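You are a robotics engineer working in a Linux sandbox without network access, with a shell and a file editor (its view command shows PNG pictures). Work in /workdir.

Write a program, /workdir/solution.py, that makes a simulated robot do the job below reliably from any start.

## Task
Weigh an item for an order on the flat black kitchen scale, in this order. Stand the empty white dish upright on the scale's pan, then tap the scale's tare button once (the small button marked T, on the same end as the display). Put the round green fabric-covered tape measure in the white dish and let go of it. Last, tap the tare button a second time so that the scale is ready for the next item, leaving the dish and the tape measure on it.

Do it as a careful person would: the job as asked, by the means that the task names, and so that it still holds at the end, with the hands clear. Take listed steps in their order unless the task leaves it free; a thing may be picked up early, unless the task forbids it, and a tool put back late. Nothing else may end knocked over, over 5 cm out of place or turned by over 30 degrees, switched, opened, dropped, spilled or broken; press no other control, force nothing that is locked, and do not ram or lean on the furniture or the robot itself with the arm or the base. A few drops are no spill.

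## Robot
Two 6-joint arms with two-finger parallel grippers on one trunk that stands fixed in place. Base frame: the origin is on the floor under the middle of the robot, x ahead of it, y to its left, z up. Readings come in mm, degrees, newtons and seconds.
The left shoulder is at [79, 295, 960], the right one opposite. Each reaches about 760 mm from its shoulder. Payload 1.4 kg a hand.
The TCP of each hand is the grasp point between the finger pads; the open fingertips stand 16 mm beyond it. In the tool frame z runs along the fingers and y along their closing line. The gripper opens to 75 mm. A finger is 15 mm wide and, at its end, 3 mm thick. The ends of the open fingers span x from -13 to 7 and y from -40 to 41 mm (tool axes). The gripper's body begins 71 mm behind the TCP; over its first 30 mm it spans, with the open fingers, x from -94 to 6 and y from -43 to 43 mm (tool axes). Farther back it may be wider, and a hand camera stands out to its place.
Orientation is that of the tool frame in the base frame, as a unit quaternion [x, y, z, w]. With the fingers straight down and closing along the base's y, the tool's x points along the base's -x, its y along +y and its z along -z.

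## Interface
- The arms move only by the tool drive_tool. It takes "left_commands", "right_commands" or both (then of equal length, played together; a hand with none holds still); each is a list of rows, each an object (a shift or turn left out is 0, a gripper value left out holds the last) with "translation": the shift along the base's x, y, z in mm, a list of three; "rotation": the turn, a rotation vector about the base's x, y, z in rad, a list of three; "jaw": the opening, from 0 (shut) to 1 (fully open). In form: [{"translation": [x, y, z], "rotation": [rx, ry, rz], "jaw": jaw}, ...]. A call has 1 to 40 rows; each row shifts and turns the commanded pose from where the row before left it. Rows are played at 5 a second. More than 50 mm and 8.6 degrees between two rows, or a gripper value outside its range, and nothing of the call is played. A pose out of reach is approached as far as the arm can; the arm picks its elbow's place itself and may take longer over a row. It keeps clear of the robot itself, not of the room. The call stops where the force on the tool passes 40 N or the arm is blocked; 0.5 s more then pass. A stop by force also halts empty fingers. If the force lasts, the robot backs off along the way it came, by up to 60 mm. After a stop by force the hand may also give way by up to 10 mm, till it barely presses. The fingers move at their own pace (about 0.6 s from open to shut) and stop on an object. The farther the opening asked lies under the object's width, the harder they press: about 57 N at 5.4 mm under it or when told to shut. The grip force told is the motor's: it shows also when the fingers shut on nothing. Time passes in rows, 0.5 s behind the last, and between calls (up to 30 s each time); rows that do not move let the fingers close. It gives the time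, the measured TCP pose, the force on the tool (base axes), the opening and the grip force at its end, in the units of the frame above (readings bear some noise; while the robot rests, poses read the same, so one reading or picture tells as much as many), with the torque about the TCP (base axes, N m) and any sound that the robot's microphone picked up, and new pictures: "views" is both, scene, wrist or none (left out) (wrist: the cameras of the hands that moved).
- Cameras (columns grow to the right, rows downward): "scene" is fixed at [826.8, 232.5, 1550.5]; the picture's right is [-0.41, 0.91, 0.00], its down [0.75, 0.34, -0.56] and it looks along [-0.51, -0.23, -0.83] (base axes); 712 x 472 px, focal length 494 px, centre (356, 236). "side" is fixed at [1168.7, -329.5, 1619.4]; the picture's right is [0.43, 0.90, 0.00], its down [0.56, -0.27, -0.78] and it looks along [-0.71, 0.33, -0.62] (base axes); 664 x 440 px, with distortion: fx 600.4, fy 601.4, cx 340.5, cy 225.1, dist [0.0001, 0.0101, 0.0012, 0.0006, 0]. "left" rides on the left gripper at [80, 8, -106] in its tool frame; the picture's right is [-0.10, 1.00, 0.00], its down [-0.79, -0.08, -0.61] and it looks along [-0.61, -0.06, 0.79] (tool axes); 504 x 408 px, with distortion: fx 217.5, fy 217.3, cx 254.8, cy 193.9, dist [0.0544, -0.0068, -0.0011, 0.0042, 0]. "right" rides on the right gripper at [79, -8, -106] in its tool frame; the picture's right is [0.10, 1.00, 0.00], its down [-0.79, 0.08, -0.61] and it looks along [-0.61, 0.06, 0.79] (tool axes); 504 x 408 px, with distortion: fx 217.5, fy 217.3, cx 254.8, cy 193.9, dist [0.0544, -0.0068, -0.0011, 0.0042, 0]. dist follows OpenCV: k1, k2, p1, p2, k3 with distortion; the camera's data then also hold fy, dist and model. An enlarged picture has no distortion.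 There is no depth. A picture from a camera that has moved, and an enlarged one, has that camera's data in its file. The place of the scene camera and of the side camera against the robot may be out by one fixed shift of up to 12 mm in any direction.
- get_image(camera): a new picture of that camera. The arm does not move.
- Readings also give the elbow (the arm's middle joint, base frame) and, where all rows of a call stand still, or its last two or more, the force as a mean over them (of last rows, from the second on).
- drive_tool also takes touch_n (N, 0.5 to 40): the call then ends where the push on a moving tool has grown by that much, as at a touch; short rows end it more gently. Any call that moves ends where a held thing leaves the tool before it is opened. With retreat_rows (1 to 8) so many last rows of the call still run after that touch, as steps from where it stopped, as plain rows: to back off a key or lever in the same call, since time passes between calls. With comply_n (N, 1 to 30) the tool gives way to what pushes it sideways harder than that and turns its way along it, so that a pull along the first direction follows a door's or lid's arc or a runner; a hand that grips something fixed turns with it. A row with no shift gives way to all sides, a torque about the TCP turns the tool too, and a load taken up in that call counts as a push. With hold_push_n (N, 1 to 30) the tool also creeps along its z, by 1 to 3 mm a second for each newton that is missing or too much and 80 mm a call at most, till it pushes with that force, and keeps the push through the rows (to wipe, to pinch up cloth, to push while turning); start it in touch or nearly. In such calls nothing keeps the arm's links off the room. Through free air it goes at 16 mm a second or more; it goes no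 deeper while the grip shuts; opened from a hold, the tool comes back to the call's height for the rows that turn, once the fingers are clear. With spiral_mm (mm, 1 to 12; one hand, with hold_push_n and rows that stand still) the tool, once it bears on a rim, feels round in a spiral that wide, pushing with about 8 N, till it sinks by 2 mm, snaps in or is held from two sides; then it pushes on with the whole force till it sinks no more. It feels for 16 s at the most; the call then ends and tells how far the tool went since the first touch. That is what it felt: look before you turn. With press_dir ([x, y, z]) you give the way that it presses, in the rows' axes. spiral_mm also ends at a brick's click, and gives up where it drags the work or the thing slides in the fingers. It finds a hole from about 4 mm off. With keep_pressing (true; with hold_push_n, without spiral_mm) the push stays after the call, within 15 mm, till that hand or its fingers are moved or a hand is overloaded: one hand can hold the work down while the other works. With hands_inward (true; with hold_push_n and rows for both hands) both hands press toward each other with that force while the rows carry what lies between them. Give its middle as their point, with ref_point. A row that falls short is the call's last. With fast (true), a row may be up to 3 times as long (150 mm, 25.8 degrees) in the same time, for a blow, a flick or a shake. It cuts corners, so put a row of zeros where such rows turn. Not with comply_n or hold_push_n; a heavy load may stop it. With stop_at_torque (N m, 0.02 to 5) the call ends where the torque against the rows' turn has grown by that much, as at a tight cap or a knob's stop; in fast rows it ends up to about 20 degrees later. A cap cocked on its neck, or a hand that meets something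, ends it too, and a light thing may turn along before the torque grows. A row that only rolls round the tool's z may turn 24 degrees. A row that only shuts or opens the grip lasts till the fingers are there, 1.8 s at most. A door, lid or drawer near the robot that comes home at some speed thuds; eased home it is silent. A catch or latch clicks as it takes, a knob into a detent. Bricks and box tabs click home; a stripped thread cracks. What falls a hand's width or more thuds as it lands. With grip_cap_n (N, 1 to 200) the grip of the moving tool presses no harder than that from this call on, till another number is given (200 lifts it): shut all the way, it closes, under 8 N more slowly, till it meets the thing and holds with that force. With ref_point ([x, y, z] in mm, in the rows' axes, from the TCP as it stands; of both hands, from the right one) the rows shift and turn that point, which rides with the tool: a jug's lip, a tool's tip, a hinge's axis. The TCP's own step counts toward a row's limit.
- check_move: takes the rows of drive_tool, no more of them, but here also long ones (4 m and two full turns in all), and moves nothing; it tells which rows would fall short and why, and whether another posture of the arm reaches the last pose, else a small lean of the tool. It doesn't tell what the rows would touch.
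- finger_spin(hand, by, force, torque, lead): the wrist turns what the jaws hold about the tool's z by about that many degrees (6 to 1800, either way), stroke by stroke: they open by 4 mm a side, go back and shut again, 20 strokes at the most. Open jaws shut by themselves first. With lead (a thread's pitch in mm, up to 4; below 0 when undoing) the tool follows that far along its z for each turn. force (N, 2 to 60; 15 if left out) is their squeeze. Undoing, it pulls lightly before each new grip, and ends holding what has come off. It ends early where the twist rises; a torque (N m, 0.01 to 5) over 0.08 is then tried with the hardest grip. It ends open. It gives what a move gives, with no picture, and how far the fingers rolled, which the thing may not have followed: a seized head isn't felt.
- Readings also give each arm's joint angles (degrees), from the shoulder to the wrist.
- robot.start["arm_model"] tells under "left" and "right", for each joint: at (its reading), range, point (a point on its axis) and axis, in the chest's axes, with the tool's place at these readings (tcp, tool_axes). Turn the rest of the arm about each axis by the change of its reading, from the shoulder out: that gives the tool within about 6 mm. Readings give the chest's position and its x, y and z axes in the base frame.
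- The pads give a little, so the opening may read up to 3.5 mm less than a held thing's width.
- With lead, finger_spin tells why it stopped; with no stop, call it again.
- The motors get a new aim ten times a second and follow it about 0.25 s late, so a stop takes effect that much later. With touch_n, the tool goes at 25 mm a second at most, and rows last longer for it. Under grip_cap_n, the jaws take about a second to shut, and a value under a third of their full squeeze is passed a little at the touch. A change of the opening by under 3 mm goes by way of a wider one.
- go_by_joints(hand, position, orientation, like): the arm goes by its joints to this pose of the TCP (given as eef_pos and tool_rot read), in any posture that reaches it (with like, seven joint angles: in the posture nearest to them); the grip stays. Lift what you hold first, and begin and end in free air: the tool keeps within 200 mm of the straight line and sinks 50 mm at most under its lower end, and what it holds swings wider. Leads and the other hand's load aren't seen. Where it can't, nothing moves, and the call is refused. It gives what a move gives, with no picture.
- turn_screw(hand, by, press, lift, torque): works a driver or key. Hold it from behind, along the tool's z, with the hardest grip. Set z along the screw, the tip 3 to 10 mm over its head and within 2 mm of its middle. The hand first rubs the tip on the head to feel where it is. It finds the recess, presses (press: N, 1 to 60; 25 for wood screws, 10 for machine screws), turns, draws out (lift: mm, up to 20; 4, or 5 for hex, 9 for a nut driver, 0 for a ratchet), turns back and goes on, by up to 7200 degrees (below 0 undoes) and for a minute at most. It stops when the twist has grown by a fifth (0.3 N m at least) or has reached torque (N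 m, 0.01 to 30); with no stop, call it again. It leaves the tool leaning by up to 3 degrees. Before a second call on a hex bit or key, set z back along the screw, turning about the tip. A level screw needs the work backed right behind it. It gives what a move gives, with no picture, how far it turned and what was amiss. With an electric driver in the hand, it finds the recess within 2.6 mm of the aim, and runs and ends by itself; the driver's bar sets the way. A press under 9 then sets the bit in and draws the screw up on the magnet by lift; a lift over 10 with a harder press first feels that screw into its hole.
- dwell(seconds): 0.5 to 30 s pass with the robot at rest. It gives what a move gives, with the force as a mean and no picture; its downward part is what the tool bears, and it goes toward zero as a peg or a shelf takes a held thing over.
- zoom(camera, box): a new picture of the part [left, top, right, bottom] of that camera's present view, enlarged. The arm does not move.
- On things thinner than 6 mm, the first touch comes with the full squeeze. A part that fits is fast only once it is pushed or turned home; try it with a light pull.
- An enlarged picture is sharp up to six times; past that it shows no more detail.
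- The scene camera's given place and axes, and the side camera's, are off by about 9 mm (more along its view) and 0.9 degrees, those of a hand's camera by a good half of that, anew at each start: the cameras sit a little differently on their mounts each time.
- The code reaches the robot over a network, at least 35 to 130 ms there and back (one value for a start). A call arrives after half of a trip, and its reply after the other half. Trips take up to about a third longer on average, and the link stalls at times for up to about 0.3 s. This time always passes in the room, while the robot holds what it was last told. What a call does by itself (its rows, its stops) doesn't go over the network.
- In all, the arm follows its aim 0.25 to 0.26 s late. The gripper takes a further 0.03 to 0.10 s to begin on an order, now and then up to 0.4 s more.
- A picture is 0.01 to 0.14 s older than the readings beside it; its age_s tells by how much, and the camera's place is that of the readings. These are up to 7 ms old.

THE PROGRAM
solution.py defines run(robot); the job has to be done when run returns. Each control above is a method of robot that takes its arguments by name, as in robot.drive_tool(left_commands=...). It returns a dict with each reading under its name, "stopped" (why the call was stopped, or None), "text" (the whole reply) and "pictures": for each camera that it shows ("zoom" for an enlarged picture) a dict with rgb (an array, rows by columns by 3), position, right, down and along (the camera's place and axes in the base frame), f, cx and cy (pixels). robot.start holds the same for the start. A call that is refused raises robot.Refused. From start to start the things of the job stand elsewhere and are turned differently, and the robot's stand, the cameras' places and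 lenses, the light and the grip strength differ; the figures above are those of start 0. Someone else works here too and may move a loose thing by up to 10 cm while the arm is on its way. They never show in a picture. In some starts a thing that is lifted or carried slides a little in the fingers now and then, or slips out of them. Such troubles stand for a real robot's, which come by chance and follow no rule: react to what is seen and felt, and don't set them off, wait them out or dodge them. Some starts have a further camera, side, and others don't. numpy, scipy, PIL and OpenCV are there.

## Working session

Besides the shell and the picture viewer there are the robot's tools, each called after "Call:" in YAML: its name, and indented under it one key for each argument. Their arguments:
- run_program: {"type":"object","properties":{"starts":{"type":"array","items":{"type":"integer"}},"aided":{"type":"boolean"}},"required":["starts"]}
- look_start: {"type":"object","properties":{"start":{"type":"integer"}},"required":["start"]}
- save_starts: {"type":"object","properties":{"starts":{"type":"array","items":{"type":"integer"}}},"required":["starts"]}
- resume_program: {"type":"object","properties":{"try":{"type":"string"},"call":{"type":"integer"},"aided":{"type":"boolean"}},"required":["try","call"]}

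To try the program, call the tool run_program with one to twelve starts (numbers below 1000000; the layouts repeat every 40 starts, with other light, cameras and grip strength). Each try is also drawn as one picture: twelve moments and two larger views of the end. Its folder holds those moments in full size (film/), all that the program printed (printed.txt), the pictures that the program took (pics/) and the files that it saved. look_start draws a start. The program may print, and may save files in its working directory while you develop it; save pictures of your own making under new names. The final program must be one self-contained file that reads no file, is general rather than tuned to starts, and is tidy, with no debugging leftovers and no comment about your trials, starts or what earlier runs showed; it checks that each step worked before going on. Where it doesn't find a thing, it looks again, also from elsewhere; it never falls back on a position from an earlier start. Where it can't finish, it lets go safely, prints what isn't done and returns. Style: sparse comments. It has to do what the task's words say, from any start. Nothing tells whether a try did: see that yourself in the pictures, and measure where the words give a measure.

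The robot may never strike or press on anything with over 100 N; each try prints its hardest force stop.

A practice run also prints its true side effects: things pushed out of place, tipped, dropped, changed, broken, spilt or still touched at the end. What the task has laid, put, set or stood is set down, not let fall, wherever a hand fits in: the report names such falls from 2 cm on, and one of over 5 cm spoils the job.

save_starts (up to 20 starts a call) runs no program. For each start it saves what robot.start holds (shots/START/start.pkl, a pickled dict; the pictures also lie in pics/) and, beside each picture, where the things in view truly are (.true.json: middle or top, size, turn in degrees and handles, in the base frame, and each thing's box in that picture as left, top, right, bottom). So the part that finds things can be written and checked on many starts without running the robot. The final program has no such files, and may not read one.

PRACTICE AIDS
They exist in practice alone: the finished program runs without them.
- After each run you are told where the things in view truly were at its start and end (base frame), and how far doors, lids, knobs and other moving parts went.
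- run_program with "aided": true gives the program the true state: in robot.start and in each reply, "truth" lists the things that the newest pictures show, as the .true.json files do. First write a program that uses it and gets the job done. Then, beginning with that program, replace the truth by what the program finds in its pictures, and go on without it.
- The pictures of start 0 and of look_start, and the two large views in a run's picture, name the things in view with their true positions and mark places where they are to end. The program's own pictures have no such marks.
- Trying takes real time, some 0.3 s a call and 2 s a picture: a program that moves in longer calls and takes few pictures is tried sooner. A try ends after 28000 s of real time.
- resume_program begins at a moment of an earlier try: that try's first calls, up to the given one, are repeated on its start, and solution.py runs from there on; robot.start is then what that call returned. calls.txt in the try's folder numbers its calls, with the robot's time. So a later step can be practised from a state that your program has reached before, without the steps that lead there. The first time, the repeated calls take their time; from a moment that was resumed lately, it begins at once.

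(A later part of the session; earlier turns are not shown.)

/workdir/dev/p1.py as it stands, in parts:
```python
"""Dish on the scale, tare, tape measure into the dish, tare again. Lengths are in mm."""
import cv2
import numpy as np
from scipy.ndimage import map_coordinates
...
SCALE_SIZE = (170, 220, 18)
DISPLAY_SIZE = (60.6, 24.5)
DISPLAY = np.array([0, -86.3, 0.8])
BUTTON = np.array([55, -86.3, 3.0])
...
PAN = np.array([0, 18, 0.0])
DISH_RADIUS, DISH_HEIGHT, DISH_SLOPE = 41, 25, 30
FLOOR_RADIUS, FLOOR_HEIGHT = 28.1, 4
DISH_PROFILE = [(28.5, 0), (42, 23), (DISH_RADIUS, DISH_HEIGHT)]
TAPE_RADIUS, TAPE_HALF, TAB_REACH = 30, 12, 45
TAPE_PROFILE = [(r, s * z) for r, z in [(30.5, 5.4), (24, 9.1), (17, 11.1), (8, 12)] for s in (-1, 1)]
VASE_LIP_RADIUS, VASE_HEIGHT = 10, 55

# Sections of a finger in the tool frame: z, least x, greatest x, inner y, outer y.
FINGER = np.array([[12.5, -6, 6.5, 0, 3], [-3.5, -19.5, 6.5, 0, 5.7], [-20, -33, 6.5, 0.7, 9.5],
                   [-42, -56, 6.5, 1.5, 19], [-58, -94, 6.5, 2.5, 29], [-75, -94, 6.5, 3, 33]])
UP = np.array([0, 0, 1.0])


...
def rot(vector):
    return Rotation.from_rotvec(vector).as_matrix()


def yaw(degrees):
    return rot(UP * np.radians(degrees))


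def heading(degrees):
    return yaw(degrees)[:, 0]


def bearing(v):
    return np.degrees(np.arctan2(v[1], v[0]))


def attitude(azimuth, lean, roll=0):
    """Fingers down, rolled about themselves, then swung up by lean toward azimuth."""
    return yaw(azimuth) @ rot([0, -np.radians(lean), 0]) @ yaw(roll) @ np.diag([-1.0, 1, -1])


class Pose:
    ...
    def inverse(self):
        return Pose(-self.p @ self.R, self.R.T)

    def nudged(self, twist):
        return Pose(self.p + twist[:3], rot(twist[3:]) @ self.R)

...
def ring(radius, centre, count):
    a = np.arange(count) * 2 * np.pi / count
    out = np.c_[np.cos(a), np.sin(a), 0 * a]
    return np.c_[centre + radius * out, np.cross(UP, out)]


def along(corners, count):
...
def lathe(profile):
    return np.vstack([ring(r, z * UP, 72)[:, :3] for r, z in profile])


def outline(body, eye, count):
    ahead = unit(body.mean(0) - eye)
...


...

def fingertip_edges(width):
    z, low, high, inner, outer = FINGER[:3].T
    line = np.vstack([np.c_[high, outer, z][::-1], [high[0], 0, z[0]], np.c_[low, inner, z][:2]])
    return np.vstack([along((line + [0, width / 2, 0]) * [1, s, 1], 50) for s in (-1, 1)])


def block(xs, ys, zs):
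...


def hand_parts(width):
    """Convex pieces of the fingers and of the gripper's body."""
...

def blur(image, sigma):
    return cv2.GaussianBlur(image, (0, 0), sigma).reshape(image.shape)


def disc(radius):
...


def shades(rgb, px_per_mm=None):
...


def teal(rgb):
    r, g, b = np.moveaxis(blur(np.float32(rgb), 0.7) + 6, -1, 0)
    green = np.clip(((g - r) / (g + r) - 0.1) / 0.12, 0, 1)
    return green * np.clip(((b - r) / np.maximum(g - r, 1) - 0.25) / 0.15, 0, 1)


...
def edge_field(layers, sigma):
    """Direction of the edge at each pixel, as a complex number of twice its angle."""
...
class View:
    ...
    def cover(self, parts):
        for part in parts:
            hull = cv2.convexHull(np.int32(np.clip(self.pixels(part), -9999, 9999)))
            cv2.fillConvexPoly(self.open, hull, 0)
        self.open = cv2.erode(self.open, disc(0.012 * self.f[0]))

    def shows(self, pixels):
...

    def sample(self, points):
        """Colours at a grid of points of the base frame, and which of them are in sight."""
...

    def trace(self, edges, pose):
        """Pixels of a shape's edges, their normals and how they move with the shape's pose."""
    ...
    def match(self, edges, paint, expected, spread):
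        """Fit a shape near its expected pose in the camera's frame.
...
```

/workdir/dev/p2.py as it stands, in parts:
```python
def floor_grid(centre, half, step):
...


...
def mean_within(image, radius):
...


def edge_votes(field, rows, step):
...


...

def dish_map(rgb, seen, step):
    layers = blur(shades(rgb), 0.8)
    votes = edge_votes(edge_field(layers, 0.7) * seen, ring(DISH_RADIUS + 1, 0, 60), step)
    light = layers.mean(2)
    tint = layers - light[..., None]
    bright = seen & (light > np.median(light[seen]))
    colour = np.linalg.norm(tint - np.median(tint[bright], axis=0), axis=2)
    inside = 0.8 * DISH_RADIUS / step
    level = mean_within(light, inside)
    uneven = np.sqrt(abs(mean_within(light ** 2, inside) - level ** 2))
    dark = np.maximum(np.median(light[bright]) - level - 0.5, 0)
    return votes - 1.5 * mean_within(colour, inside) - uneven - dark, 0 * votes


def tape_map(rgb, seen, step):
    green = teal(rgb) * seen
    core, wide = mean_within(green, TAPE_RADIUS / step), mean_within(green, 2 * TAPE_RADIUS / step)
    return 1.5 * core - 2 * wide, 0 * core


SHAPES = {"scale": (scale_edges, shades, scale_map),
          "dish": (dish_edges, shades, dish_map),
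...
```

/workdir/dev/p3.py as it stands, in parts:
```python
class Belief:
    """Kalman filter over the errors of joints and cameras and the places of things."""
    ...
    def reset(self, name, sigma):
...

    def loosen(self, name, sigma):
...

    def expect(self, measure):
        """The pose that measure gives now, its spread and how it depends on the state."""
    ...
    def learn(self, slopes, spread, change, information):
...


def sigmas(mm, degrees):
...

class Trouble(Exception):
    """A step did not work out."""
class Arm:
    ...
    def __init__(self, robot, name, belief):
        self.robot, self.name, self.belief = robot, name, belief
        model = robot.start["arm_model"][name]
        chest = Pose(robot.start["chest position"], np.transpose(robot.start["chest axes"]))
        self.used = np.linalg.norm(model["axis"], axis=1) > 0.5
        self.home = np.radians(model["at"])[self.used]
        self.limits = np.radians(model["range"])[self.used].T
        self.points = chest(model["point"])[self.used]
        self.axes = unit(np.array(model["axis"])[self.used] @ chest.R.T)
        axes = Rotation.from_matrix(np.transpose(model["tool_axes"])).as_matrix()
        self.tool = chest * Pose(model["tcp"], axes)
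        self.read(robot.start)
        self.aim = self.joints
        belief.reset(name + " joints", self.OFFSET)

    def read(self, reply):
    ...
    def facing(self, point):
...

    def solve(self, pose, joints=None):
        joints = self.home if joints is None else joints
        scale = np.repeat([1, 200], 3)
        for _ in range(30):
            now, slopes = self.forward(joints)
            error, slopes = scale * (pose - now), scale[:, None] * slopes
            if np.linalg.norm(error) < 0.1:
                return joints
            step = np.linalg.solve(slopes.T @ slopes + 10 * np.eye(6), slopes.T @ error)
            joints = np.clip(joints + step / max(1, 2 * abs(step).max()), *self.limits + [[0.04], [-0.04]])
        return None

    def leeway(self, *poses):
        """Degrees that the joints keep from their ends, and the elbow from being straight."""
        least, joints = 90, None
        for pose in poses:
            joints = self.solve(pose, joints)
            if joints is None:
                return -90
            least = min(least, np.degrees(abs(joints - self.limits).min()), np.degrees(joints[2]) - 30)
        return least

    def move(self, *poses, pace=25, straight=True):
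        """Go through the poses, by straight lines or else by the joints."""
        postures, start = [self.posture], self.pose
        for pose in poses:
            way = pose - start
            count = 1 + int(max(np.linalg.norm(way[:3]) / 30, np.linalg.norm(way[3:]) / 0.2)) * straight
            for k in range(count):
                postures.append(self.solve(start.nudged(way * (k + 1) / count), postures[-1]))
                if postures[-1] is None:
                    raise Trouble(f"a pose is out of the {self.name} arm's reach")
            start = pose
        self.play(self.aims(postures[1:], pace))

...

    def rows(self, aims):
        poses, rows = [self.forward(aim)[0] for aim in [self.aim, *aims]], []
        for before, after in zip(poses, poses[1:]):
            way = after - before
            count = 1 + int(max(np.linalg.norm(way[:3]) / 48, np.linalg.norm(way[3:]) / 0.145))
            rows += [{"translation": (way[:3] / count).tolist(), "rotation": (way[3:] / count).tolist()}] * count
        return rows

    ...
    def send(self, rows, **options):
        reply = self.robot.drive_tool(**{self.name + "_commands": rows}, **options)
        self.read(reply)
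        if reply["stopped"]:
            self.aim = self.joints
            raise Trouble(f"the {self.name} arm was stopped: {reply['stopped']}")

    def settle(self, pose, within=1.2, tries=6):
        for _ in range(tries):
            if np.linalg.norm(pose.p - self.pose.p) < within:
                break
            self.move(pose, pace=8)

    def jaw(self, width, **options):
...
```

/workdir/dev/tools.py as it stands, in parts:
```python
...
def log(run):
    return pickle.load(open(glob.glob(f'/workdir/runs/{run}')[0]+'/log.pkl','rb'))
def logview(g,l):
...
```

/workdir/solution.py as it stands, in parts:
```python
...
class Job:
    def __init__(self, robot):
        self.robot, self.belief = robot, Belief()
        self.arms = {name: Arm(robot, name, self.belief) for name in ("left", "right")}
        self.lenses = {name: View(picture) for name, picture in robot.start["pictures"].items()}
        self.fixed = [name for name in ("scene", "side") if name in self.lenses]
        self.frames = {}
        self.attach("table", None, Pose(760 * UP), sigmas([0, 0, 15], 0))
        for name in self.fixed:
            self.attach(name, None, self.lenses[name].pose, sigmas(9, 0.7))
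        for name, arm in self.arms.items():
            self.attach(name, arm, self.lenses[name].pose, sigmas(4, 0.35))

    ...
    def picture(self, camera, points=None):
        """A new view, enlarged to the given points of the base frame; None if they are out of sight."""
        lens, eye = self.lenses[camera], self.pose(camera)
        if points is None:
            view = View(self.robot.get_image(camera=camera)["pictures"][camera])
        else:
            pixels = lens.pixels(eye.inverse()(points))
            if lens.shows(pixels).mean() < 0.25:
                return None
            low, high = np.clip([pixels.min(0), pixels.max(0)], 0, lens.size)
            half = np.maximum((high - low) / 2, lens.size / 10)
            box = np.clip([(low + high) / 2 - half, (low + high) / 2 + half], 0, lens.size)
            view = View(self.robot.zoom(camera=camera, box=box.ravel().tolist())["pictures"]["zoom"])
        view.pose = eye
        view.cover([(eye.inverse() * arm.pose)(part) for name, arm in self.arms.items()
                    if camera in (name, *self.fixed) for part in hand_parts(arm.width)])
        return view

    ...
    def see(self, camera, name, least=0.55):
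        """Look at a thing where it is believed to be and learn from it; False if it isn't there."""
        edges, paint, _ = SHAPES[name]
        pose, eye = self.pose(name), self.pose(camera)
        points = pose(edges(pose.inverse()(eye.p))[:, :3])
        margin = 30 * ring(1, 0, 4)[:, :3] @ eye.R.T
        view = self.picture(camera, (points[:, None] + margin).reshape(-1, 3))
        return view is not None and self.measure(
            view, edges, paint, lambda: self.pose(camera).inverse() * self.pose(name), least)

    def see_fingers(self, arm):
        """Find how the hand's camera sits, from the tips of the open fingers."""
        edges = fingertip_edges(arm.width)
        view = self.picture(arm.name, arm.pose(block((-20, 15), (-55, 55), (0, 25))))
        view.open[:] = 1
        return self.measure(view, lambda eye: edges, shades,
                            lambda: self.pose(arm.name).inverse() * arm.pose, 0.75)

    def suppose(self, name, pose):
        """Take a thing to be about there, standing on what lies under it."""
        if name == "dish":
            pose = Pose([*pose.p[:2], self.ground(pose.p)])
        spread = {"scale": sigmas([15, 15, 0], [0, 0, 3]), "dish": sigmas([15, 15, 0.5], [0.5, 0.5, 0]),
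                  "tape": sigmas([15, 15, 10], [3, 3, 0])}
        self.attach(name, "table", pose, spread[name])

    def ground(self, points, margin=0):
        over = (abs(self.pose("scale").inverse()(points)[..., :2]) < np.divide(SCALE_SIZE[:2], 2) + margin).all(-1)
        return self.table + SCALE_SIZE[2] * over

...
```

View /workdir/tmp/a.png

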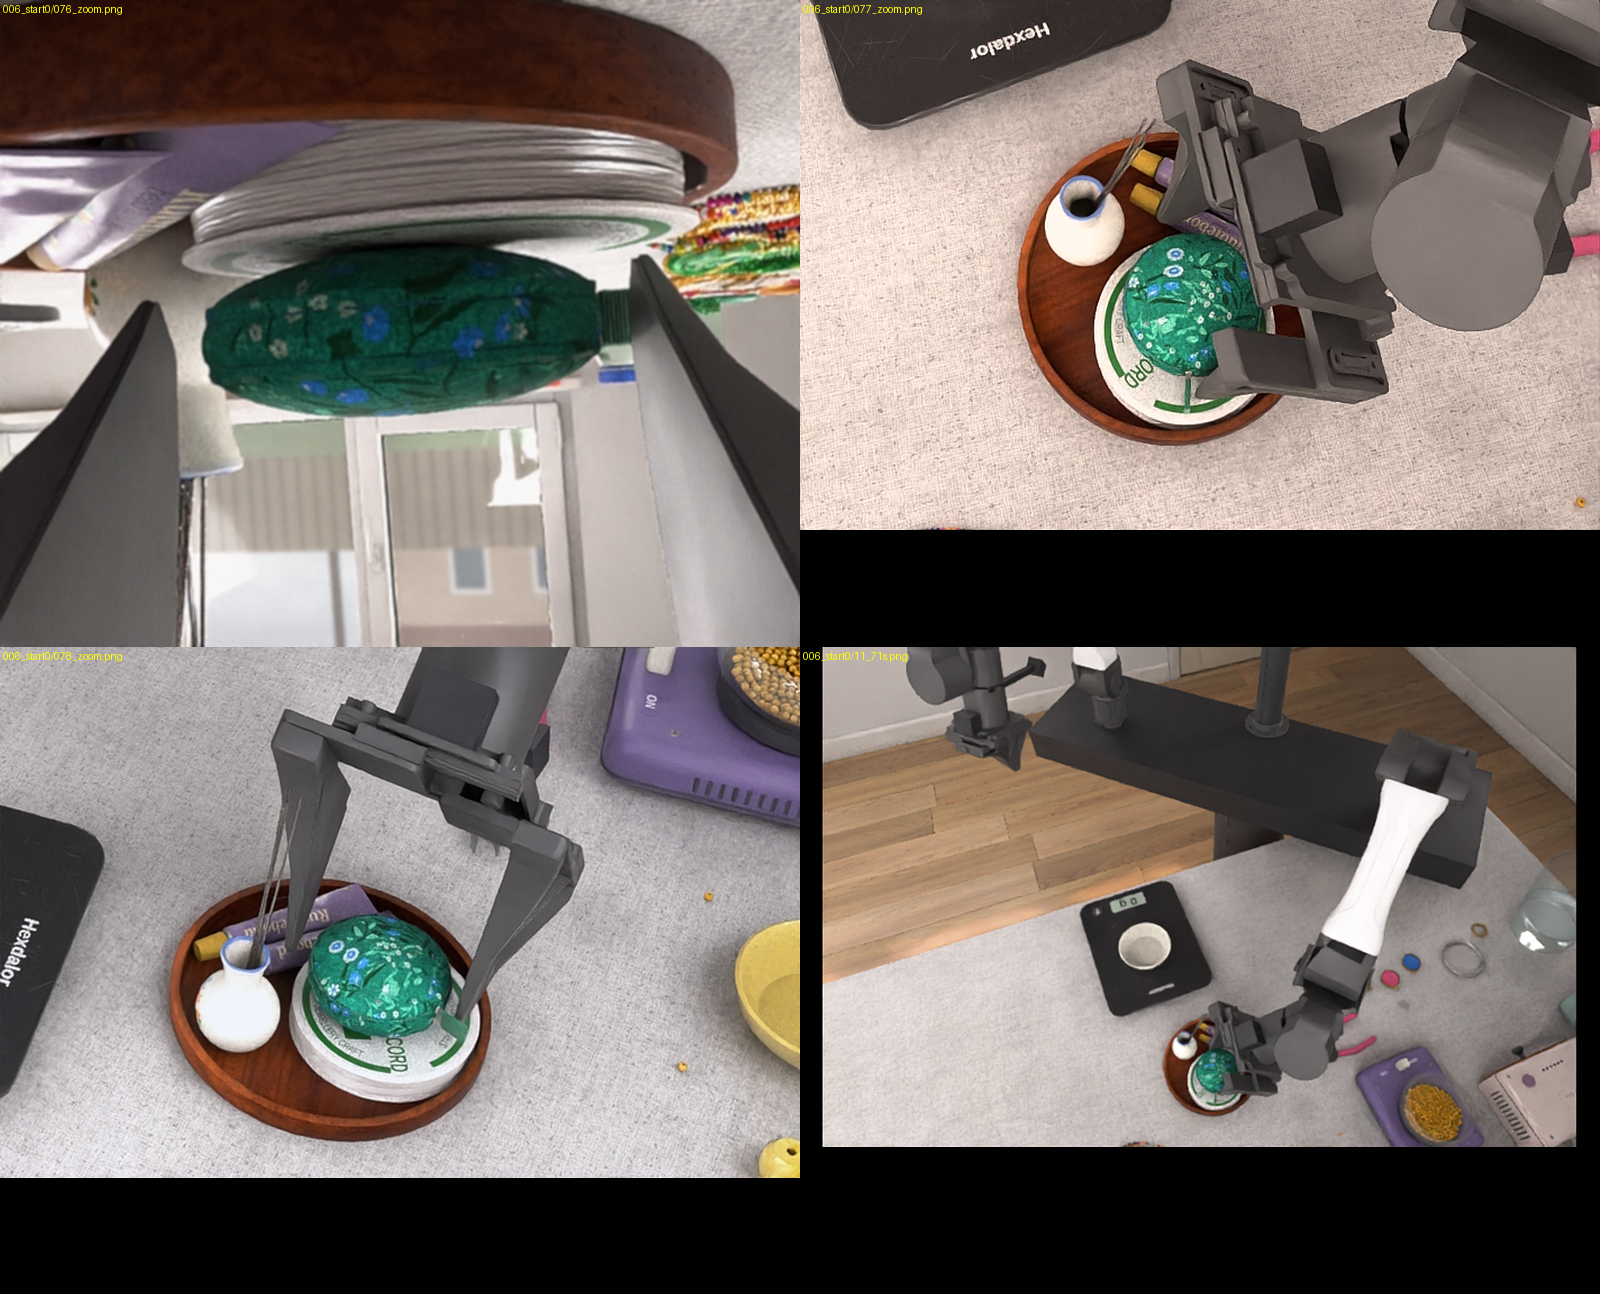

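```bash
cd /workdir/dev; mkdir -p old; cp p1.py p2.py p3.py p4.py hook.py old/; python3 - <<'E'
s=open('p1.py').read()
s=s.replace('''DISH_RADIUS, DISH_HEIGHT, DISH_SLOPE = 41, 25, 30''','''DISH_RADIUS, DISH_HEIGHT, RIM_SLOPE = 41, 25, 15''')
s=s.replace('''VASE_LIP_RADIUS, VASE_HEIGHT = 10, 55
''','''LIP_RADIUS, VASE_HEIGHT = 10.3, 55
VASE_BELLY = [(11, 3), (16, 8), (18, 16), (17.3, 22), (14.5, 29)]
VASE_NECK = [(7.7, 39), (LIP_RADIUS, VASE_HEIGHT)]
VASE_WITH_NEEDLES = [(18, 22), (LIP_RADIUS, VASE_HEIGHT), (31, 127)]
''')
s=s.replace('''UP = np.array([0, 0, 1.0])
''','''HAND_CAMERA = np.array([[x, y, z] for x, z in [(86, -107), (102, -125), (80, -145)] for y in (-22, 0, 22)])
UP = np.array([0, 0, 1.0])
''')
s=s.replace('''def fingertip_edges(width):''','''def vase_edges(eye):
    return np.vstack([outline(lathe(VASE_BELLY), eye, 40), outline(lathe(VASE_NECK), eye, 20),
                      ring(LIP_RADIUS, VASE_HEIGHT * UP, 24)])


def fingertip_edges(width):''')
s=s.replace('''def teal(rgb):''','''def tints(rgb, seen):
    """Lightness and colour of each pixel against those of the tablecloth."""
    layers = blur(shades(rgb), 0.8)
    light = layers.mean(2)
    layers -= np.median(layers[seen & (light >= np.median(light[seen]))], axis=0)
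    return layers.mean(2), layers - layers.mean(2, keepdims=True)


def teal(rgb):''')
open('p1.py','w').write(s)
s=open('p2.py').read()
a,b=s.index('def dish_map'),s.index('def tape_map')
s=s[:a]+'''def dish_map(rgb, seen, step):
    votes = edge_votes(edge_field(blur(shades(rgb), 0.8), 0.7) * seen, ring(DISH_RADIUS + 1, 0, 60), step)
    light, tint = tints(rgb, seen)
    inside = 0.8 * DISH_RADIUS / step
    level, colour = mean_within(light, inside), mean_within(np.linalg.norm(tint, axis=2), inside)
    uneven = np.sqrt(abs(mean_within(light ** 2, inside) - level ** 2))
    return votes - 1.5 * colour - uneven + np.minimum(level + 0.5, 0), 0 * votes


'''+s[b:s.index('SHAPES =')]+'''def vase_map(rgb, seen, step):
    r, g, b = np.moveaxis(tints(rgb, seen)[1], -1, 0)
    blue = np.clip(np.minimum(b - g, 2 * (g - r)) / 0.15, 0, 1) * seen
    hole, lip, wide = (mean_within(blue, share * LIP_RADIUS / step) for share in (0.4, 1, 2))
    votes = edge_votes(edge_field(shades(rgb), 0.7) * seen, ring(LIP_RADIUS - 1, 0, 30), step)
    return np.maximum(votes, 0) * np.clip(5 * (lip - wide - hole / 2), 0, 1), 0 * votes


Kind = namedtuple("Kind", "edges paint map height step")
KINDS = {"scale": Kind(scale_edges, shades, scale_map, SCALE_SIZE[2], 3),
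         "dish": Kind(dish_edges, shades, dish_map, DISH_HEIGHT + 5, 3),
         "tape": Kind(tape_edges, fabric, tape_map, 2 * TAPE_HALF + 4, 3),
         "vase": Kind(vase_edges, shades, vase_map, VASE_HEIGHT, 1.2)}


def candidates(view, kind, table):
    """Likely places of a thing, with their scores, from a plan of the work area."""
    grid = floor_grid([480, 50, table + kind.height], (400, 500), kind.step)
    rgb, seen = view.sample(grid)
    if seen.mean() < 0.01:
        return []
    score, turns = kind.map(rgb, seen, kind.step)
    found, least = [], max(0.12, 0.6 * score.max())
    while len(found) < 3 and score.max() > least:
        best = np.unravel_index(score.argmax(), score.shape)
        found.append((score[best], Pose(grid[best], yaw(turns[best]))))
        score[np.linalg.norm(grid - grid[best], axis=2) < 40] = 0
    return found
'''
open('p2.py','w').write(s)
s=open('p1.py').read()
s=s.replace('import cv2\n','from collections import namedtuple\nfrom itertools import product\n\nimport cv2\n')
open('p1.py','w').write(s)

s=open('p3.py').read()
a,b=s.index('    def leeway'),s.index('    def move')
s=s[:a]+'''    def can(self, poses):
        """Whether the arm gets through the poses with joints to spare and clear of the robot."""
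        aims, joints = [self.aim], None
        for pose in poses:
            joints = self.solve(pose, joints)
            if joints is None or abs(joints - self.limits).min() < 0.15 or joints[2] < 0.5:
                return False
            aims += list(np.linspace(aims[-1], joints - self.belief[self.name + " joints"], 5)[1:])
        reply = self.robot.check_move(**{self.name + "_commands": self.rows(aims[1:], 100)})
        return "short by" not in reply["text"]

'''+s[b:]
s=s.replace("def rows(self, aims):","def rows(self, aims, stride=1):").replace("count = 1 + int(max(np.linalg.norm(way[:3]) / 48, np.linalg.norm(way[3:]) / 0.145))","count = 1 + int(max(np.linalg.norm(way[:3]) / 48, np.linalg.norm(way[3:]) / 0.145) / stride)")
s=s.replace('''        if reply["stopped"]:
            self.aim = self.joints
            raise Trouble(f"the {self.name} arm was stopped: {reply['stopped']}")''','''        self.clicks += "click" in str(reply.get("heard"))
        if reply["stopped"] or "short by" in reply["text"]:
            self.aim = self.joints
            raise Trouble(f"the {self.name} arm was stopped: {reply['stopped'] or 'out of reach'}")''')
s=s.replace('''        self.aim = self.joints
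        belief.reset''','''        self.aim, self.clicks = self.joints, 0
        belief.reset''')
s=s.replace('''    def solve(self''','''    def distance(self, point):
        return np.linalg.norm((point - self.points[0])[:2])

    def solve(self''')
s=s.replace("def settle(self, pose, within=1.2, tries=6):","def settle(self, pose, within, tries=4):").replace("self.move(pose, pace=8)","self.move(pose, pace=10)")
open('p3.py','w').write(s)
E
cat > p4.py <<'E'


class Scene:
    """What is known of the robot and the table, and the looking that keeps it up to date."""

    def __init__(self, robot):
        self.robot, self.belief = robot, Belief()
        self.arms = {name: Arm(robot, name, self.belief) for name in ("left", "right")}
        self.lenses = {name: View(picture) for name, picture in robot.start["pictures"].items()}
        self.fixed = [name for name in ("scene", "side") if name in self.lenses]
        self.frames, self.bulk = {}, np.zeros((0, 2))
        self.attach("table", None, Pose(760 * UP), sigmas([0, 0, 10], 0))
        for name in self.fixed:
            self.attach(name, None, self.lenses[name].pose, sigmas(9, 0.7))
        for name, arm in self.arms.items():
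            self.attach(name, arm, self.lenses[name].pose, sigmas(4, 0.35))

    def origin(self, parent):
        return Pose() if parent is None else parent.pose if isinstance(parent, Arm) else self.pose(parent)

    def attach(self, name, parent, pose, sigma):
        """Let a frame ride on the room, on another frame or on a hand."""
        self.frames[name] = parent, self.origin(parent).inverse() * pose
        self.belief.reset(name, sigma)

    def pose(self, name):
        parent, offset = self.frames[name]
        return self.origin(parent) * offset.nudged(self.belief[name])

    def holder(self, name):
        parent, _ = self.frames.get(name, (None, None))
        return parent if isinstance(parent, Arm) else None

    @property
    def table(self):
        return self.pose("table").p[2]

    def ground(self, points, margin=0):
        inside = abs(self.pose("scale").inverse()(points)[..., :2]) < np.divide(SCALE_SIZE[:2], 2) + margin
        return self.table + SCALE_SIZE[2] * inside.all(-1)

    def suppose(self, name, pose):
        """Take a thing to be about there, resting on what lies under it."""
        low, high = self.ground(pose.p, -10), self.ground(pose.p, DISH_RADIUS)
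        tilt = 0.5 + 0.6 * (high - low)
        height, sigma = {"scale": (self.table + SCALE_SIZE[2], sigmas([15, 15, 0], [0, 0, 3])),
                         "vase": (self.table, sigmas([6, 6, 1], 0)),
                         "tape": (pose.p[2], sigmas([15, 15, 10], [6, 6, 0])),
                         "dish": ((low + high) / 2, sigmas([15, 15, tilt / 2], [tilt, tilt, 0]))}[name]
        self.attach(name, "table", Pose([*pose.p[:2], height], pose.R), sigma)

    def picture(self, camera, points=None):
        """A new view, enlarged to the given points of the base frame; None if they are out of sight."""
        lens, eye = self.lenses[camera], self.pose(camera)
        if points is None:
            view = View(self.robot.get_image(camera=camera)["pictures"][camera])
        else:
            pixels = lens.pixels(eye.inverse()(points))
            if lens.shows(pixels).mean() < 0.25:
                return None
            low, high = np.clip([pixels.min(0), pixels.max(0)], 0, lens.size)
            half = np.maximum((high - low) / 2, lens.size / 10)
            box = np.clip([(low + high) / 2 - half, (low + high) / 2 + half], 0, lens.size)
            view = View(self.robot.zoom(camera=camera, box=box.ravel().tolist())["pictures"]["zoom"])
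        view.pose = eye
        view.cover([(eye.inverse() * arm.pose)(part) for name, arm in self.arms.items()
                    if camera in (name, *self.fixed) for part in hand_parts(arm.width)])
        return view

    def measure(self, view, edges, paint, relative):
        """How well a shape fits the view, and the lesson that the belief can take from it."""
        expected, spread, slopes = self.belief.expect(relative)
        pose, information, agreement = view.match(edges, paint, expected, spread)
        return agreement, (slopes, spread, pose - expected, information)

    def sight(self, camera, name):
        kind, pose, eye = KINDS[name], self.pose(name), self.pose(camera)
        points = pose(kind.edges(pose.inverse()(eye.p))[:, :3])
        margin = 30 * ring(1, 0, 4)[:, :3] @ eye.R.T
        view = self.picture(camera, (points[:, None] + margin).reshape(-1, 3))
        if view is None:
            return 0, None
        above = {"scale": {"dish": DISH_PROFILE, "tape": TAPE_PROFILE}, "dish": {"tape": TAPE_PROFILE}}
        view.cover([(eye.inverse() * self.pose(other))(lathe(profile))
                    for other, profile in above.get(name, {}).items() if other in self.frames])
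        return self.measure(view, kind.edges, kind.paint, lambda: self.pose(camera).inverse() * self.pose(name))

    def accept(self, agreement, lesson, least):
        if agreement >= least:
            self.belief.learn(*lesson)
        return agreement >= least

    def see(self, camera, name, least=0.5):
        """Look at a thing where it is believed to be and learn from it; False if it isn't there."""
        return self.accept(*self.sight(camera, name), least)

    def see_fingers(self, arm):
        """Find how the hand's camera sits, from the tips of the open fingers."""
        edges = fingertip_edges(arm.width)
        view = self.picture(arm.name, arm.pose(block((-20, 15), (-55, 55), (0, 25))))
        view.open[:] = 1
        return self.accept(*self.measure(view, lambda eye: edges, shades,
                                         lambda: self.pose(arm.name).inverse() * arm.pose), 0.72)

    def follow(self, camera, name):
        """Look at a thing, allowing for it to have been nudged or to have slid in the fingers."""
        for slack, least in ((1.5, 0.5), (8, 0.58)):
            turn = [0, 0, slack / 3 * (name == "scale")]
            self.belief.loosen(name, sigmas(slack, 2 * slack) if self.holder(name) else sigmas([slack, slack, 0], turn))
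            if self.see(camera, name, least):
                return True
        return False

    def search(self, name, cameras, within=None):
        for camera in cameras:
            view, found = self.picture(camera, within), []
            for score, pose in candidates(view, KINDS[name], self.table) if view else []:
                self.suppose(name, pose)
                agreement, lesson = self.sight(camera, name)
                if agreement > 0.55:
                    found.append((score + 2 * agreement, pose, lesson))
            if found:
                _, pose, lesson = max(found, key=lambda entry: entry[0])
                self.suppose(name, pose)
                self.belief.learn(*lesson)
                return True
        self.frames.pop(name, None)
        return False

    def survey(self, cameras, centre):
        """Note where broad coloured things stand round a place, by every camera that sees there."""
        grid = floor_grid([*centre[:2], self.table], (280, 280), 4)
        coloured, bare = False, False
        for camera in cameras:
            rgb, seen = self.picture(camera).sample(grid)
            if seen.mean() > 0.2:
                colour = np.linalg.norm(tints(rgb, seen)[1], axis=2) > 0.15
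                coloured, bare = coloured | seen & colour, bare | seen & ~colour
        broad = cv2.morphologyEx(np.uint8(coloured > bare) * np.ones(grid.shape[:2], np.uint8), cv2.MORPH_OPEN, disc(6))
        self.bulk = grid[broad > 0, :2]

    def clearance(self, pose, body, things):
        """Room that the hand's camera and the given points of the tool keep from what stands about."""
        camera, points = pose(HAND_CAMERA), pose(np.vstack([body, HAND_CAMERA]))
        aside = cdist(camera[:, :2], self.bulk).min(1, initial=999)
        gaps = [camera[:, 2] - self.ground(camera, 10).clip(self.table + 14),
                np.maximum(aside, camera[:, 2] - self.table - 45)]
        for name, profile in things.items():
            if name in self.frames:
                (x, y, z), (radii, heights) = (points - self.pose(name).p).T, np.transpose(profile)
                gaps.append(np.maximum(np.hypot(x, y) - np.interp(z, heights, radii), z - heights[-1]))
        return np.concatenate(gaps).min()

    def reading_width(self, camera):
        """Width of the text on the scale's display."""
        grid = self.pose("scale")(floor_grid(DISPLAY, np.divide(DISPLAY_SIZE, 2) - 2.5, 0.5))
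        grey = self.picture(camera, grid.reshape(-1, 3)).sample(grid)[0].mean(2)
        columns = np.flatnonzero((grey < 0.7 * np.percentile(grey, 80)).sum(0) > 2)
        return 0.5 * np.ptp(columns) if len(columns) else 0
E
cat > p5.py <<'E'


def holding(attitude, grip, point):
    """The tool's pose that brings a point of the tool to a point of the room."""
    return Pose(point - attitude @ np.asarray(grip, float), attitude)


def drawn_back(pose, distance):
    return pose * Pose([0, 0, -distance])


def choose(options, what):
    """Of options (cost, arm, poses, result), the result of the cheapest that its arm can go through."""
    for _, arm, poses, result in sorted(options, key=lambda option: option[0]):
        if arm.can(poses):
            return result
    raise Trouble(f"the {what} is out of reach")


class Job(Scene):
    def __init__(self, robot):
        super().__init__(robot)
        self.taps = 0

    @property
    def free_arms(self):
        return [arm for arm in self.arms.values() if arm not in (self.holder("dish"), self.holder("tape"))]

    def park(self, arm, turn=0):
        if arm.pose.p[2] < self.table + 90:
            arm.move(arm.pose + 15 * UP, drawn_back(arm.pose + 15 * UP, 60), pace=15)
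        azimuth = -np.sign(arm.points[0, 1]) * turn
        place = np.r_[(arm.points[0] + 280 * heading(azimuth))[:2], self.table + 210]
        if np.linalg.norm(place - arm.pose.p) > 25:
            arm.move(Pose(place, attitude(azimuth, 15)), pace=40, straight=False)

    def get_ready(self):
        for arm in self.arms.values():
            arm.jaw(75)
            for turn in (0, -12, 12, 24, 36):
                self.park(arm, turn)
                if self.see_fingers(arm):
                    break
            else:
                raise Trouble(f"the {arm.name} camera does not show the fingertips")
            self.park(arm)

    def locate(self, name):
        """Make sure of where a thing is, looking for it from further places if need be."""
        if name in self.frames and any(self.follow(camera, name) for camera in self.fixed):
            return
        if self.search(name, [*self.fixed, *self.arms]):
            return
        for arm, turn in product(self.free_arms, (45, 20)):
            self.park(arm, turn)
            found = self.search(name, [arm.name, *self.fixed])
            self.park(arm)
            if found:
                return
        raise Trouble(f"the {name} is nowhere to be seen")

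    def watch(self, arm, name):
        if not self.follow(arm.name, name):
            raise Trouble(f"the {name} is not where it was")

    def close_in(self, arm, name, goal, within):
        """Bring the hand to a pose that goes by a thing's place, looking again after each move."""
        for slack in (0.5, 0.5, 1, 1.5, 2):
            arm.settle(goal(), within)
            self.watch(arm, name)
            miss = np.linalg.norm(goal().p - arm.pose.p)
            if miss < within + slack:
                return
            if miss > 8 * within:
                break
        raise Trouble(f"the hand does not get to the {name}")

    def let_go(self, name):
        arm, place = self.holder(name), self.pose(name).p
        self.suppose(name, Pose(place))
        arm.jaw(arm.width + {"dish": 14, "tape": 7}[name])

    # The dish

    def dish_on_pan(self):
        dish = self.pose("dish")
        return dish.tilt < 8 and (abs(self.pose("scale").inverse()(dish.p) - PAN) < [25, 25, 6]).all()

    def place_dish(self):
        self.locate("scale")
        if not self.holder("dish"):
            self.locate("dish")
            if self.dish_on_pan():
                return
            self.take_dish()
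        self.put_dish(self.holder("dish"))
        if not self.dish_on_pan():
            raise Trouble("the dish does not stand on the pan")

    def take_dish(self):
        def grasp(back, azimuth, lean, roll):
            rim = DISH_HEIGHT * UP - DISH_RADIUS * heading(azimuth)
            return drawn_back(self.pose("dish") * holding(attitude(azimuth, lean, roll), [-2, 0, -1], rim), back)

        dish, pan, options = self.pose("dish").p, self.pose("scale")(PAN), []
        for arm, turn, extra, roll in product(self.arms.values(), range(-180, 180, 20), (0, 10), (-90, 90)):
            way = arm.facing(dish) + turn, RIM_SLOPE + extra, roll
            poses = [grasp(80, *way), grasp(0, *way)]
            tip = poses[1]([0, 0, 14])
            if tip[2] > self.ground(tip, 25):
                cost = max(arm.distance(dish), arm.distance(pan)) + abs(turn) / 2 + 8 * extra
                options.append((cost, arm, poses + [pose + -20 * heading(bearing(dish)) for pose in poses], (arm, way)))
        arm, way = choose(options, "dish")
        arm.jaw(22)
        arm.move(grasp(80, *way), pace=35, straight=False)
        self.see(arm.name, "scale", 0.6)
        self.watch(arm, "dish")
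        self.close_in(arm, "dish", lambda: grasp(30, *way), 3)
        self.close_in(arm, "dish", lambda: grasp(0, *way), 1.5)
        arm.jaw(0)
        self.attach("dish", arm, self.pose("dish"), sigmas(4, 6))
        arm.move(arm.pose + (self.table + SCALE_SIZE[2] + 18 - self.pose("dish").p[2]) * UP, pace=10)

    def put_dish(self, arm):
        def carrying(foot, spin, lean):
            tilt = rot(np.radians(lean) * heading(arm.facing(foot) - 90))
            dish = Pose(foot + FLOOR_RADIUS * np.radians(lean) * UP, tilt @ yaw(spin))
            return dish * self.pose("dish").inverse() * arm.pose

        def over_pan(height, spin, lean):
            return carrying(self.pose("scale")(PAN + height * UP), spin, lean)

        self.watch(arm, "dish")
        spin, options = bearing(self.pose("dish").R[:, 0]), []
        for turn, lean in product(range(-165, 166, 15), (0, 5, 10, 15, 20)):
            high, low = (over_pan(height, spin + turn, lean) for height in (18, -5))
            poses = [arm.pose.nudged((high - arm.pose) / 2), high, low, drawn_back(high, 50)]
            options.append((abs(turn) + 30 * lean, arm, poses, (spin + turn, lean)))
        way = choose(options, "pan")
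        arm.move(over_pan(18, *way))
        self.watch(arm, "dish")
        self.watch(arm, "scale")
        self.close_in(arm, "scale", lambda: over_pan(7, *way), 3)
        arm.settle(over_pan(-1.5, *way), 1.5, 3)
        self.let_go("dish")
        arm.move(drawn_back(arm.pose, 60), pace=10)
        self.see(arm.name, "scale")
        self.watch(arm, "dish")
        self.park(arm)

    # The tape measure

    def tape_in_dish(self):
        x, y, z = self.pose("tape").p - self.pose("dish").p
        return np.hypot(x, y) < 16 and z < DISH_HEIGHT + TAPE_HALF

    def place_tape(self):
        if self.holder("tape"):
            self.locate("dish")
        else:
            self.place_dish()
            self.locate("tape")
            if self.tape_in_dish():
                return
            self.take_tape()
        self.put_tape(self.holder("tape"))
        if not self.tape_in_dish():
            raise Trouble("the tape measure does not lie in the dish")

    def take_tape(self):
        def grasp(back, height, azimuth, lean):
            middle = self.pose("tape").p - back * heading(azimuth) + height * UP
            return holding(attitude(azimuth, lean), [-0.5, 0, 8], middle)

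        def plan():
            options, fingers = [], finger_points(75)
            for turn, lean in product(range(-120, 121, 3), (10, 25, 35, 40, 44, 47, 50, 52, 54, 56)):
                way = arm.facing(self.pose("tape").p) + turn, lean
                poses = [grasp(80, 70, *way), grasp(28, 3, *way), grasp(0, 0, *way)]
                room = min(self.clearance(pose, fingers, OBSTACLES) for pose in poses)
                options.append((abs(turn) / 30 + abs(lean - 48) / 10 - min(room, 14), arm, poses, way))
            return choose(options, "tape measure")

        tape = self.pose("tape").p
        arm = min(self.arms.values(), key=lambda arm: arm.distance(tape))
        self.park(arm, np.clip(abs(arm.facing(tape)), 0, 30))
        self.see(arm.name, "scale", 0.6)
        self.see(arm.name, "tape")
        self.search("vase", [*self.fixed, arm.name], floor_grid(tape + 25 * UP, (120, 120), 40).reshape(-1, 3))
        self.survey([*self.fixed, arm.name], tape)
        arm.jaw(75)
        arm.move(grasp(80, 70, *plan()), pace=35, straight=False)
        self.watch(arm, "tape")
        if "vase" in self.frames:
            self.see(arm.name, "vase")
        way = plan()
        self.close_in(arm, "tape", lambda: grasp(50, 25, *way), 5)
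        self.close_in(arm, "tape", lambda: grasp(28, 3, *way), 2.5)
        self.close_in(arm, "tape", lambda: grasp(0, 0, *way), 1.5)
        arm.jaw(0)
        if abs(arm.width - 2 * TAPE_RADIUS + 1) > 4:
            arm.jaw(75)
            raise Trouble("the fingers did not close on the tape measure's sides")
        self.attach("tape", arm, self.pose("tape"), sigmas(3, 4))
        arm.move(arm.pose + max(self.table + SCALE_SIZE[2] + 30 - self.pose("tape").p[2], 15) * UP, pace=10)

    def put_tape(self, arm):
        def carrying(middle, spin):
            return Pose(middle, yaw(spin)) * self.pose("tape").inverse() * arm.pose

        def over_dish(height, spin):
            return carrying(self.pose("dish").p + (height + TAPE_HALF) * UP, spin)

        def path(via, turn):
            """Low over the table by way of a point, rising only just before the dish."""
            points = np.vstack([along([tape, via, [*dish[:2], tape[2]]], 16)[:, :3], dish])
            distances = np.linalg.norm((points - dish)[:, :2], axis=1)
            points[:, 2] = dish[2] + TAPE_HALF + np.interp(distances, (85, 105), (DISH_HEIGHT + 11, 18))
            return [carrying(point, spin + share * turn) for point, share in zip(points, np.linspace(0, 1, 17))]

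        self.watch(arm, "tape")
        tape, dish, spin = self.pose("tape").p, self.pose("dish").p, bearing(self.pose("tape").R[:, 0])
        body = np.vstack([finger_points(arm.width), arm.pose.inverse()(ring(TAPE_RADIUS + 3, tape, 24)[:, :3])])
        options = []
        for via, turn in product([(tape + dish) / 2, *ring(130, tape, 18)[:, :3]], range(-90, 91, 15)):
            poses = path(via, turn)
            tight = sum(np.exp(-self.clearance(pose, body, OBSTACLES) / 8) for pose in poses)
            cost = 300 * tight + np.linalg.norm(via - tape) + np.linalg.norm(via - dish) + abs(turn)
            ends = [over_dish(height, spin + turn) for height in (15, 60)]
            options.append((cost, arm, poses[::4] + ends, (poses, spin + turn)))
        poses, spin = choose(options, "dish")
        arm.move(*poses[:11])
        self.watch(arm, "tape")
        self.see(arm.name, "dish")
        arm.move(*poses[11:], pace=20)
        self.watch(arm, "tape")
        self.watch(arm, "dish")
        self.close_in(arm, "dish", lambda: over_dish(30, spin), 1.5)
        self.close_in(arm, "dish", lambda: over_dish(17, spin), 1.5)
        self.let_go("tape")
        arm.move(arm.pose + 45 * UP, pace=10)
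        self.see(arm.name, "dish")
        self.see(arm.name, "tape")
        self.park(arm)
        self.locate("tape")

    # The tare button

    def tare(self, count, load):
        def above(height, azimuth, lean):
            return holding(attitude(azimuth, lean), [4.5, 0, 14], self.pose("scale")(BUTTON + height * UP))

        load()
        if self.taps == count:
            return
        button, options = self.pose("scale")(BUTTON), []
        for arm, lean in product(self.arms.values(), (10, 20, 30, 40)):
            way = arm.facing(button), lean
            options.append((arm.distance(button) + 5 * lean, arm, [above(80, *way), above(-30, *way)], (arm, way)))
        arm, way = choose(options, "tare button")
        arm.jaw(0)
        arm.move(above(80, *way), pace=35, straight=False)
        self.watch(arm, "scale")
        self.close_in(arm, "scale", lambda: above(25, *way), 4)
        for depth in (9, 15, 22, 30):
            self.close_in(arm, "scale", lambda: above(10, *way), 1.5)
            before, clicks = self.reading_width(arm.name), arm.clicks
            try:
                arm.move(above(-depth, *way), above(-depth, *way), above(22, *way), pace=7)
            finally:
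                self.taps += arm.clicks > clicks
            self.see(arm.name, "scale")
            if 15 < self.reading_width(arm.name) < before - 6:
                self.taps = count
            if self.taps == count:
                self.park(arm)
                return
        raise Trouble("the tare button does not respond")

    # The whole job

    def recover(self, finishing=False):
        for name in ("dish", "tape"):
            arm = self.holder(name)
            if arm and (finishing or not self.follow(arm.name, name)):
                if arm.width > 1:
                    place = self.pose(name).p
                    arm.move(arm.pose + (self.ground(place) + TAPE_HALF * (name == "tape") - place[2]) * UP, pace=8)
                self.let_go(name)
        for arm in self.free_arms:
            self.park(arm)

    def attempt(self, step, tries):
        for count in range(tries):
            try:
                if count:
                    self.recover()
                step()
                return True
            except (Trouble, self.robot.Refused) as trouble:
                print("Trouble:", trouble)
        return False

    def run(self):
        steps = {"get the hands ready": self.get_ready,
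                 "stand the dish on the pan": self.place_dish,
                 "tare with the empty dish": lambda: self.tare(1, self.place_dish),
                 "put the tape measure in the dish": self.place_tape,
                 "tare a second time": lambda: self.tare(2, self.place_tape),
                 "check that dish and tape measure are still on the scale": self.place_tape}
        for done, step in enumerate(steps.values()):
            if not self.attempt(step, 7):
                self.attempt(lambda: self.recover(finishing=True), 2)
                print("Not done:", "; ".join(list(steps)[done:]))
                return
        print("Done.")


def run(robot):
    Job(robot).run()
E
python3 - <<'E'
s=open('p1.py').read()
s=s.replace('''def blur(image''','''def finger_points(width):
    z, low, high, inner, outer = FINGER.T
    return np.vstack([along(np.c_[x, side * (width / 2 + y), z], 16)[:, :3]
                      for side, x, y in product((-1, 1), (low, high), np.linspace(inner, outer, 4))])


def blur(image''')
s=s.replace('''VASE_WITH_NEEDLES = [(18, 22), (LIP_RADIUS, VASE_HEIGHT), (31, 127)]
''','''# The vase's outline takes in the needles that stand in it, whichever way they lean.
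OBSTACLES = {"dish": DISH_PROFILE, "vase": [(18, 22), (LIP_RADIUS, VASE_HEIGHT), (31, 127)]}
''')
s=s.replace('''            cv2.fillConvexPoly(self.open, hull, 0)
        self.open = cv2.erode(self.open, disc(0.012 * self.f[0]))
''','''            cv2.fillConvexPoly(self.open, hull, 0)
            cv2.polylines(self.open, [hull], True, 0, int(0.02 * self.f[0]))
''')
open('p1.py','w').write(s)
s=open('p4.py').read()
s=s.replace('''        low, high = self.ground(pose.p, -10), self.ground(pose.p, DISH_RADIUS)
        tilt = 0.5 + 0.6 * (high - low)
        height, sigma = {"scale": (self.table + SCALE_SIZE[2], sigmas([15, 15, 0], [0, 0, 3])),
                         "vase": (self.table, sigmas([6, 6, 1], 0)),
                         "tape": (pose.p[2], sigmas([15, 15, 10], [6, 6, 0])),
                         "dish": ((low + high) / 2, sigmas([15, 15, tilt / 2], [tilt, tilt, 0]))}[name]
''','''        if name == "dish":
            low, high = self.ground(pose.p, -10), self.ground(pose.p, DISH_RADIUS)
            tilt = 0.5 if low == high else 12
            height, sigma = (low + high) / 2, sigmas([15, 15, tilt / 2], [tilt, tilt, 0])
        else:
            height, sigma = {"scale": (pose.p[2], sigmas([15, 15, 0], [0, 0, 3])),
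                             "tape": (pose.p[2], sigmas([15, 15, 10], [6, 6, 0])),
                             "vase": (self.table, sigmas([6, 6, 1], 0))}[name]
''')
open('p4.py','w').write(s)
E
cat > build.sh <<'E'
cd /workdir; cat dev/p1.py dev/p2.py dev/p3.py dev/p4.py dev/p5.py > solution.py
if [ "$1" != final ]; then cat dev/hook.py >> solution.py; fi
if [ -n "$2" ]; then cat dev/$2 >> solution.py; fi
python3 -m py_compile solution.py
E
cat > hook.py <<'E'


import pickle, time as _time, sys as _sys
np.set_printoptions(precision=1, suppress=True, linewidth=200)
_LOG = []; _CTX = {}; _EXTRA = []
_match, _sight, _run, _move, _accept, _choose, _cand, _rw, _survey = View.match, Job.sight, run, Arm.move, Job.accept, choose, candidates, Job.reading_width, Job.survey
def _f(v): return '[' + ' '.join('%.0f' % x for x in v) + ']'
def _g(v): return '[' + ' '.join('%.1f' % x for x in v) + ']'
def _vd(v): return {k: (x if k != 'pose' else (x.p, x.R)) for k, x in v.__dict__.items()}
def _match2(self, edges, paint, expected, spread, *a, **k):
    r = _match(self, edges, paint, expected, spread, *a, **k)
    d = r[0] - expected
    tag = _CTX.pop('tag', 'fingers')
    print('#%d %s q=%.2f d=%s chi=%.0f' % (len(_LOG), tag, r[2], _f(d * [1, 1, 1, 57, 57, 57]), d @ np.linalg.inv(spread) @ d))
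    _LOG.append(dict(tag=tag, phase=_CTX.get('phase'), view=_vd(self), expected=(expected.p, expected.R), spread=spread, pose=(r[0].p, r[0].R), q=r[2], at=self.trace(edges, r[0])[0]))
    return r
def _sight2(self, camera, name):
    _CTX['tag'] = camera + ' ' + name; _CTX['job'] = self; _CTX['name'] = name
    try: return _sight(self, camera, name)
    finally: _CTX.pop('tag', None)
def _accept2(self, *a):
    r = _accept(self, *a); name = _CTX.pop('name', None)
    if r and name: print('   ->', name, _g(self.pose(name).p), 'tilt %.0f' % self.pose(name).tilt, 'table %.1f' % self.table)
    return r
def _move2(self, *poses, **k):
    try: return _move(self, *poses, **k)
    finally: print('   move', self.name, _f(poses[-1].p), 'err', _g(self.pose.p - poses[-1].p), 'q', _f(np.degrees(self.joints)))
def choose(options, what):
    t = _time.process_time(); r = _choose(options, what); o = [o for o in options if o[3] is r][0]
    z = o[2][-1].R[:, 2]
    print('PLAN', what, o[1].name, 'cost %.1f' % o[0], 'rank', sum(x[0] < o[0] for x in options), 'az %.0f lean %.0f' % (bearing(z), np.degrees(np.arccos(-z[2]))), [np.round(x).tolist() for x in r if isinstance(x, (tuple, float, int))], 't=%.1f' % (_time.process_time() - t))
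    return r
def candidates(view, kind, table):
    r = _cand(view, kind, table); print('CAND', kind.map.__name__, ['%.2f %s' % (s, _f(p.p[:2])) for s, p in r])
    _EXTRA.append(dict(kind=kind.map.__name__, view=_vd(view), table=table)); return r
def _rw2(self, *a):
    r = _rw(self, *a); print('DISPLAY', r); return r
def _survey2(self, *a):
    _survey(self, *a); _EXTRA.append(dict(kind='bulk', bulk=self.bulk, tape=self.pose('tape').p))
View.match, Job.sight, Arm.move, Job.accept, Job.reading_width, Job.survey = _match2, _sight2, _move2, _accept2, _rw2, _survey2
def _phase(name):
    f = getattr(Job, name)
    def g(self, *a, **k):
        _CTX['phase'] = name; print('==', name, 'call', self.robot.n); return f(self, *a, **k)
    setattr(Job, name, g)
for _n in ('take_dish', 'put_dish', 'take_tape', 'put_tape', 'tare', 'recover', 'let_go'): _phase(_n)
class _Robot:
    def __init__(self, robot): self.r = robot; self.start = robot.start; self.Refused = robot.Refused; self.n = 0; self.last = {}; self.texts = set()
    def __getattr__(self, name):
        def call(**k):
            self.n += 1
            r = getattr(self.r, name)(**k)
            extra = [l for l in r['text'].split('\n') if not l.startswith(('left_', 'right_', 'clock', 'chest', 'left joints', 'right joints'))]
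            if name == 'drive_tool':
                h = 'left' if 'left_commands' in k else 'right'
                print(' c%d t=%.0f %s rows=%d w=%.1f g=%.0f F=%s' % (self.n, r['clock'], h, len(k[h + '_commands']), r[h + '_width'], r[h + '_grasp_force'], _f(r[h + '_ft_force'])))
                if extra or r['stopped']: print('NOTE', r['stopped'] or '', extra, r.get('heard'))
            if name == 'check_move': print('   check', str(extra)[:250])
            for t in r.get('truth') or []:
                if any(w in t['name'] for w in ('dish', 'covered tape', 'vase', 'spool')) or t['name'] == 'kitchen scale':
                    v = (_f(t['centre']), t.get('tilt'), t.get('yaw'))
                    if self.last.get(t['name']) != v: print('  TRUE', t['name'].split()[-1], *v)
                    self.last[t['name']] = v
            return r
        return call
def run(robot):
    try: _run(_Robot(robot))
    except Exception:
        import traceback; print('CRASH', traceback.format_exc())
    finally:
        pickle.dump(_LOG, open('log.pkl', 'wb')); pickle.dump(_EXTRA, open('extra.pkl', 'wb'))
        j = _CTX.get('job')
        if j: print(' state', {k: _g(j.belief[k] * (57.3 if 'joints' in k else np.array([1, 1, 1, 57, 57, 57]))) for k in ('left joints', 'right joints', 'left', 'right')})
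        print(' ' * 3000)
E
cat > brief.py <<'E'
# brief.py RUNGLOB : one compact line per phase
import sys,glob,re
for d in sorted(glob.glob('/workdir/runs/'+sys.argv[1])):
    out=[d.split('/')[-1]]
    txt=open(d+'/printed.txt').read()
    for l in txt.split('\n'):
        m=re.match(r'#(\d+) (.*) q=([\d.]+) d=(.*) chi=(\d+)',l)
        if m:
            if float(m[3])<.6 or int(m[5])>25: out.append('#%s %s %s x%s;'%(m[1],m[2],m[3][1:],m[5]))
        elif l.startswith('==') and 'let_go' not in l: out.append('|'+l.split()[1])
        elif l.startswith('PLAN'): out.append(re.sub(r'PLAN .*?(left|right) cost (\S+) rank (\d+) az (\S+) lean (\S+).*',r'(\1 c\2 r\3 \4/\5)',l))
        elif l.startswith('DISPLAY'): out.append('D'+l.split()[1])
        elif l.startswith('NOTE'): out.append('click' if l.strip().endswith("['heard: click'] click") else l[:140])
        elif l.startswith(('Trouble','Done','Not done')): out.append('**'+l[:100])
    print(' '.join(out))
    if 'CRASH' in txt: print(txt[txt.index('CRASH'):].split(' state')[0][-600:])
E
sh build.sh; grep -rh "would fall\|check_move" /workdir/runs/*/calls.txt | head -3 | cut -c1-300; grep -rh "would" /workdir/runs/00[234]*/printed.txt | head -3 | cut -c1-400
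```

```text
12 2.7 s check_move
{'stopped': None, 'text': 'left hand would fall short: row 1 (row 1: joint 4 at its end (1 is at the shoulder); short by 180.0 mm and 0.0 degrees; no clear posture reaches the last pose from here)', 'left hand would fall short': 'row 1 (row 1: joint 4 at its end (1 is at the shoulder); short by 180.0 mm and 0.0 degrees; no clear posture reaches the last pose from here)', 'truth': [{'name': 'glazed
```

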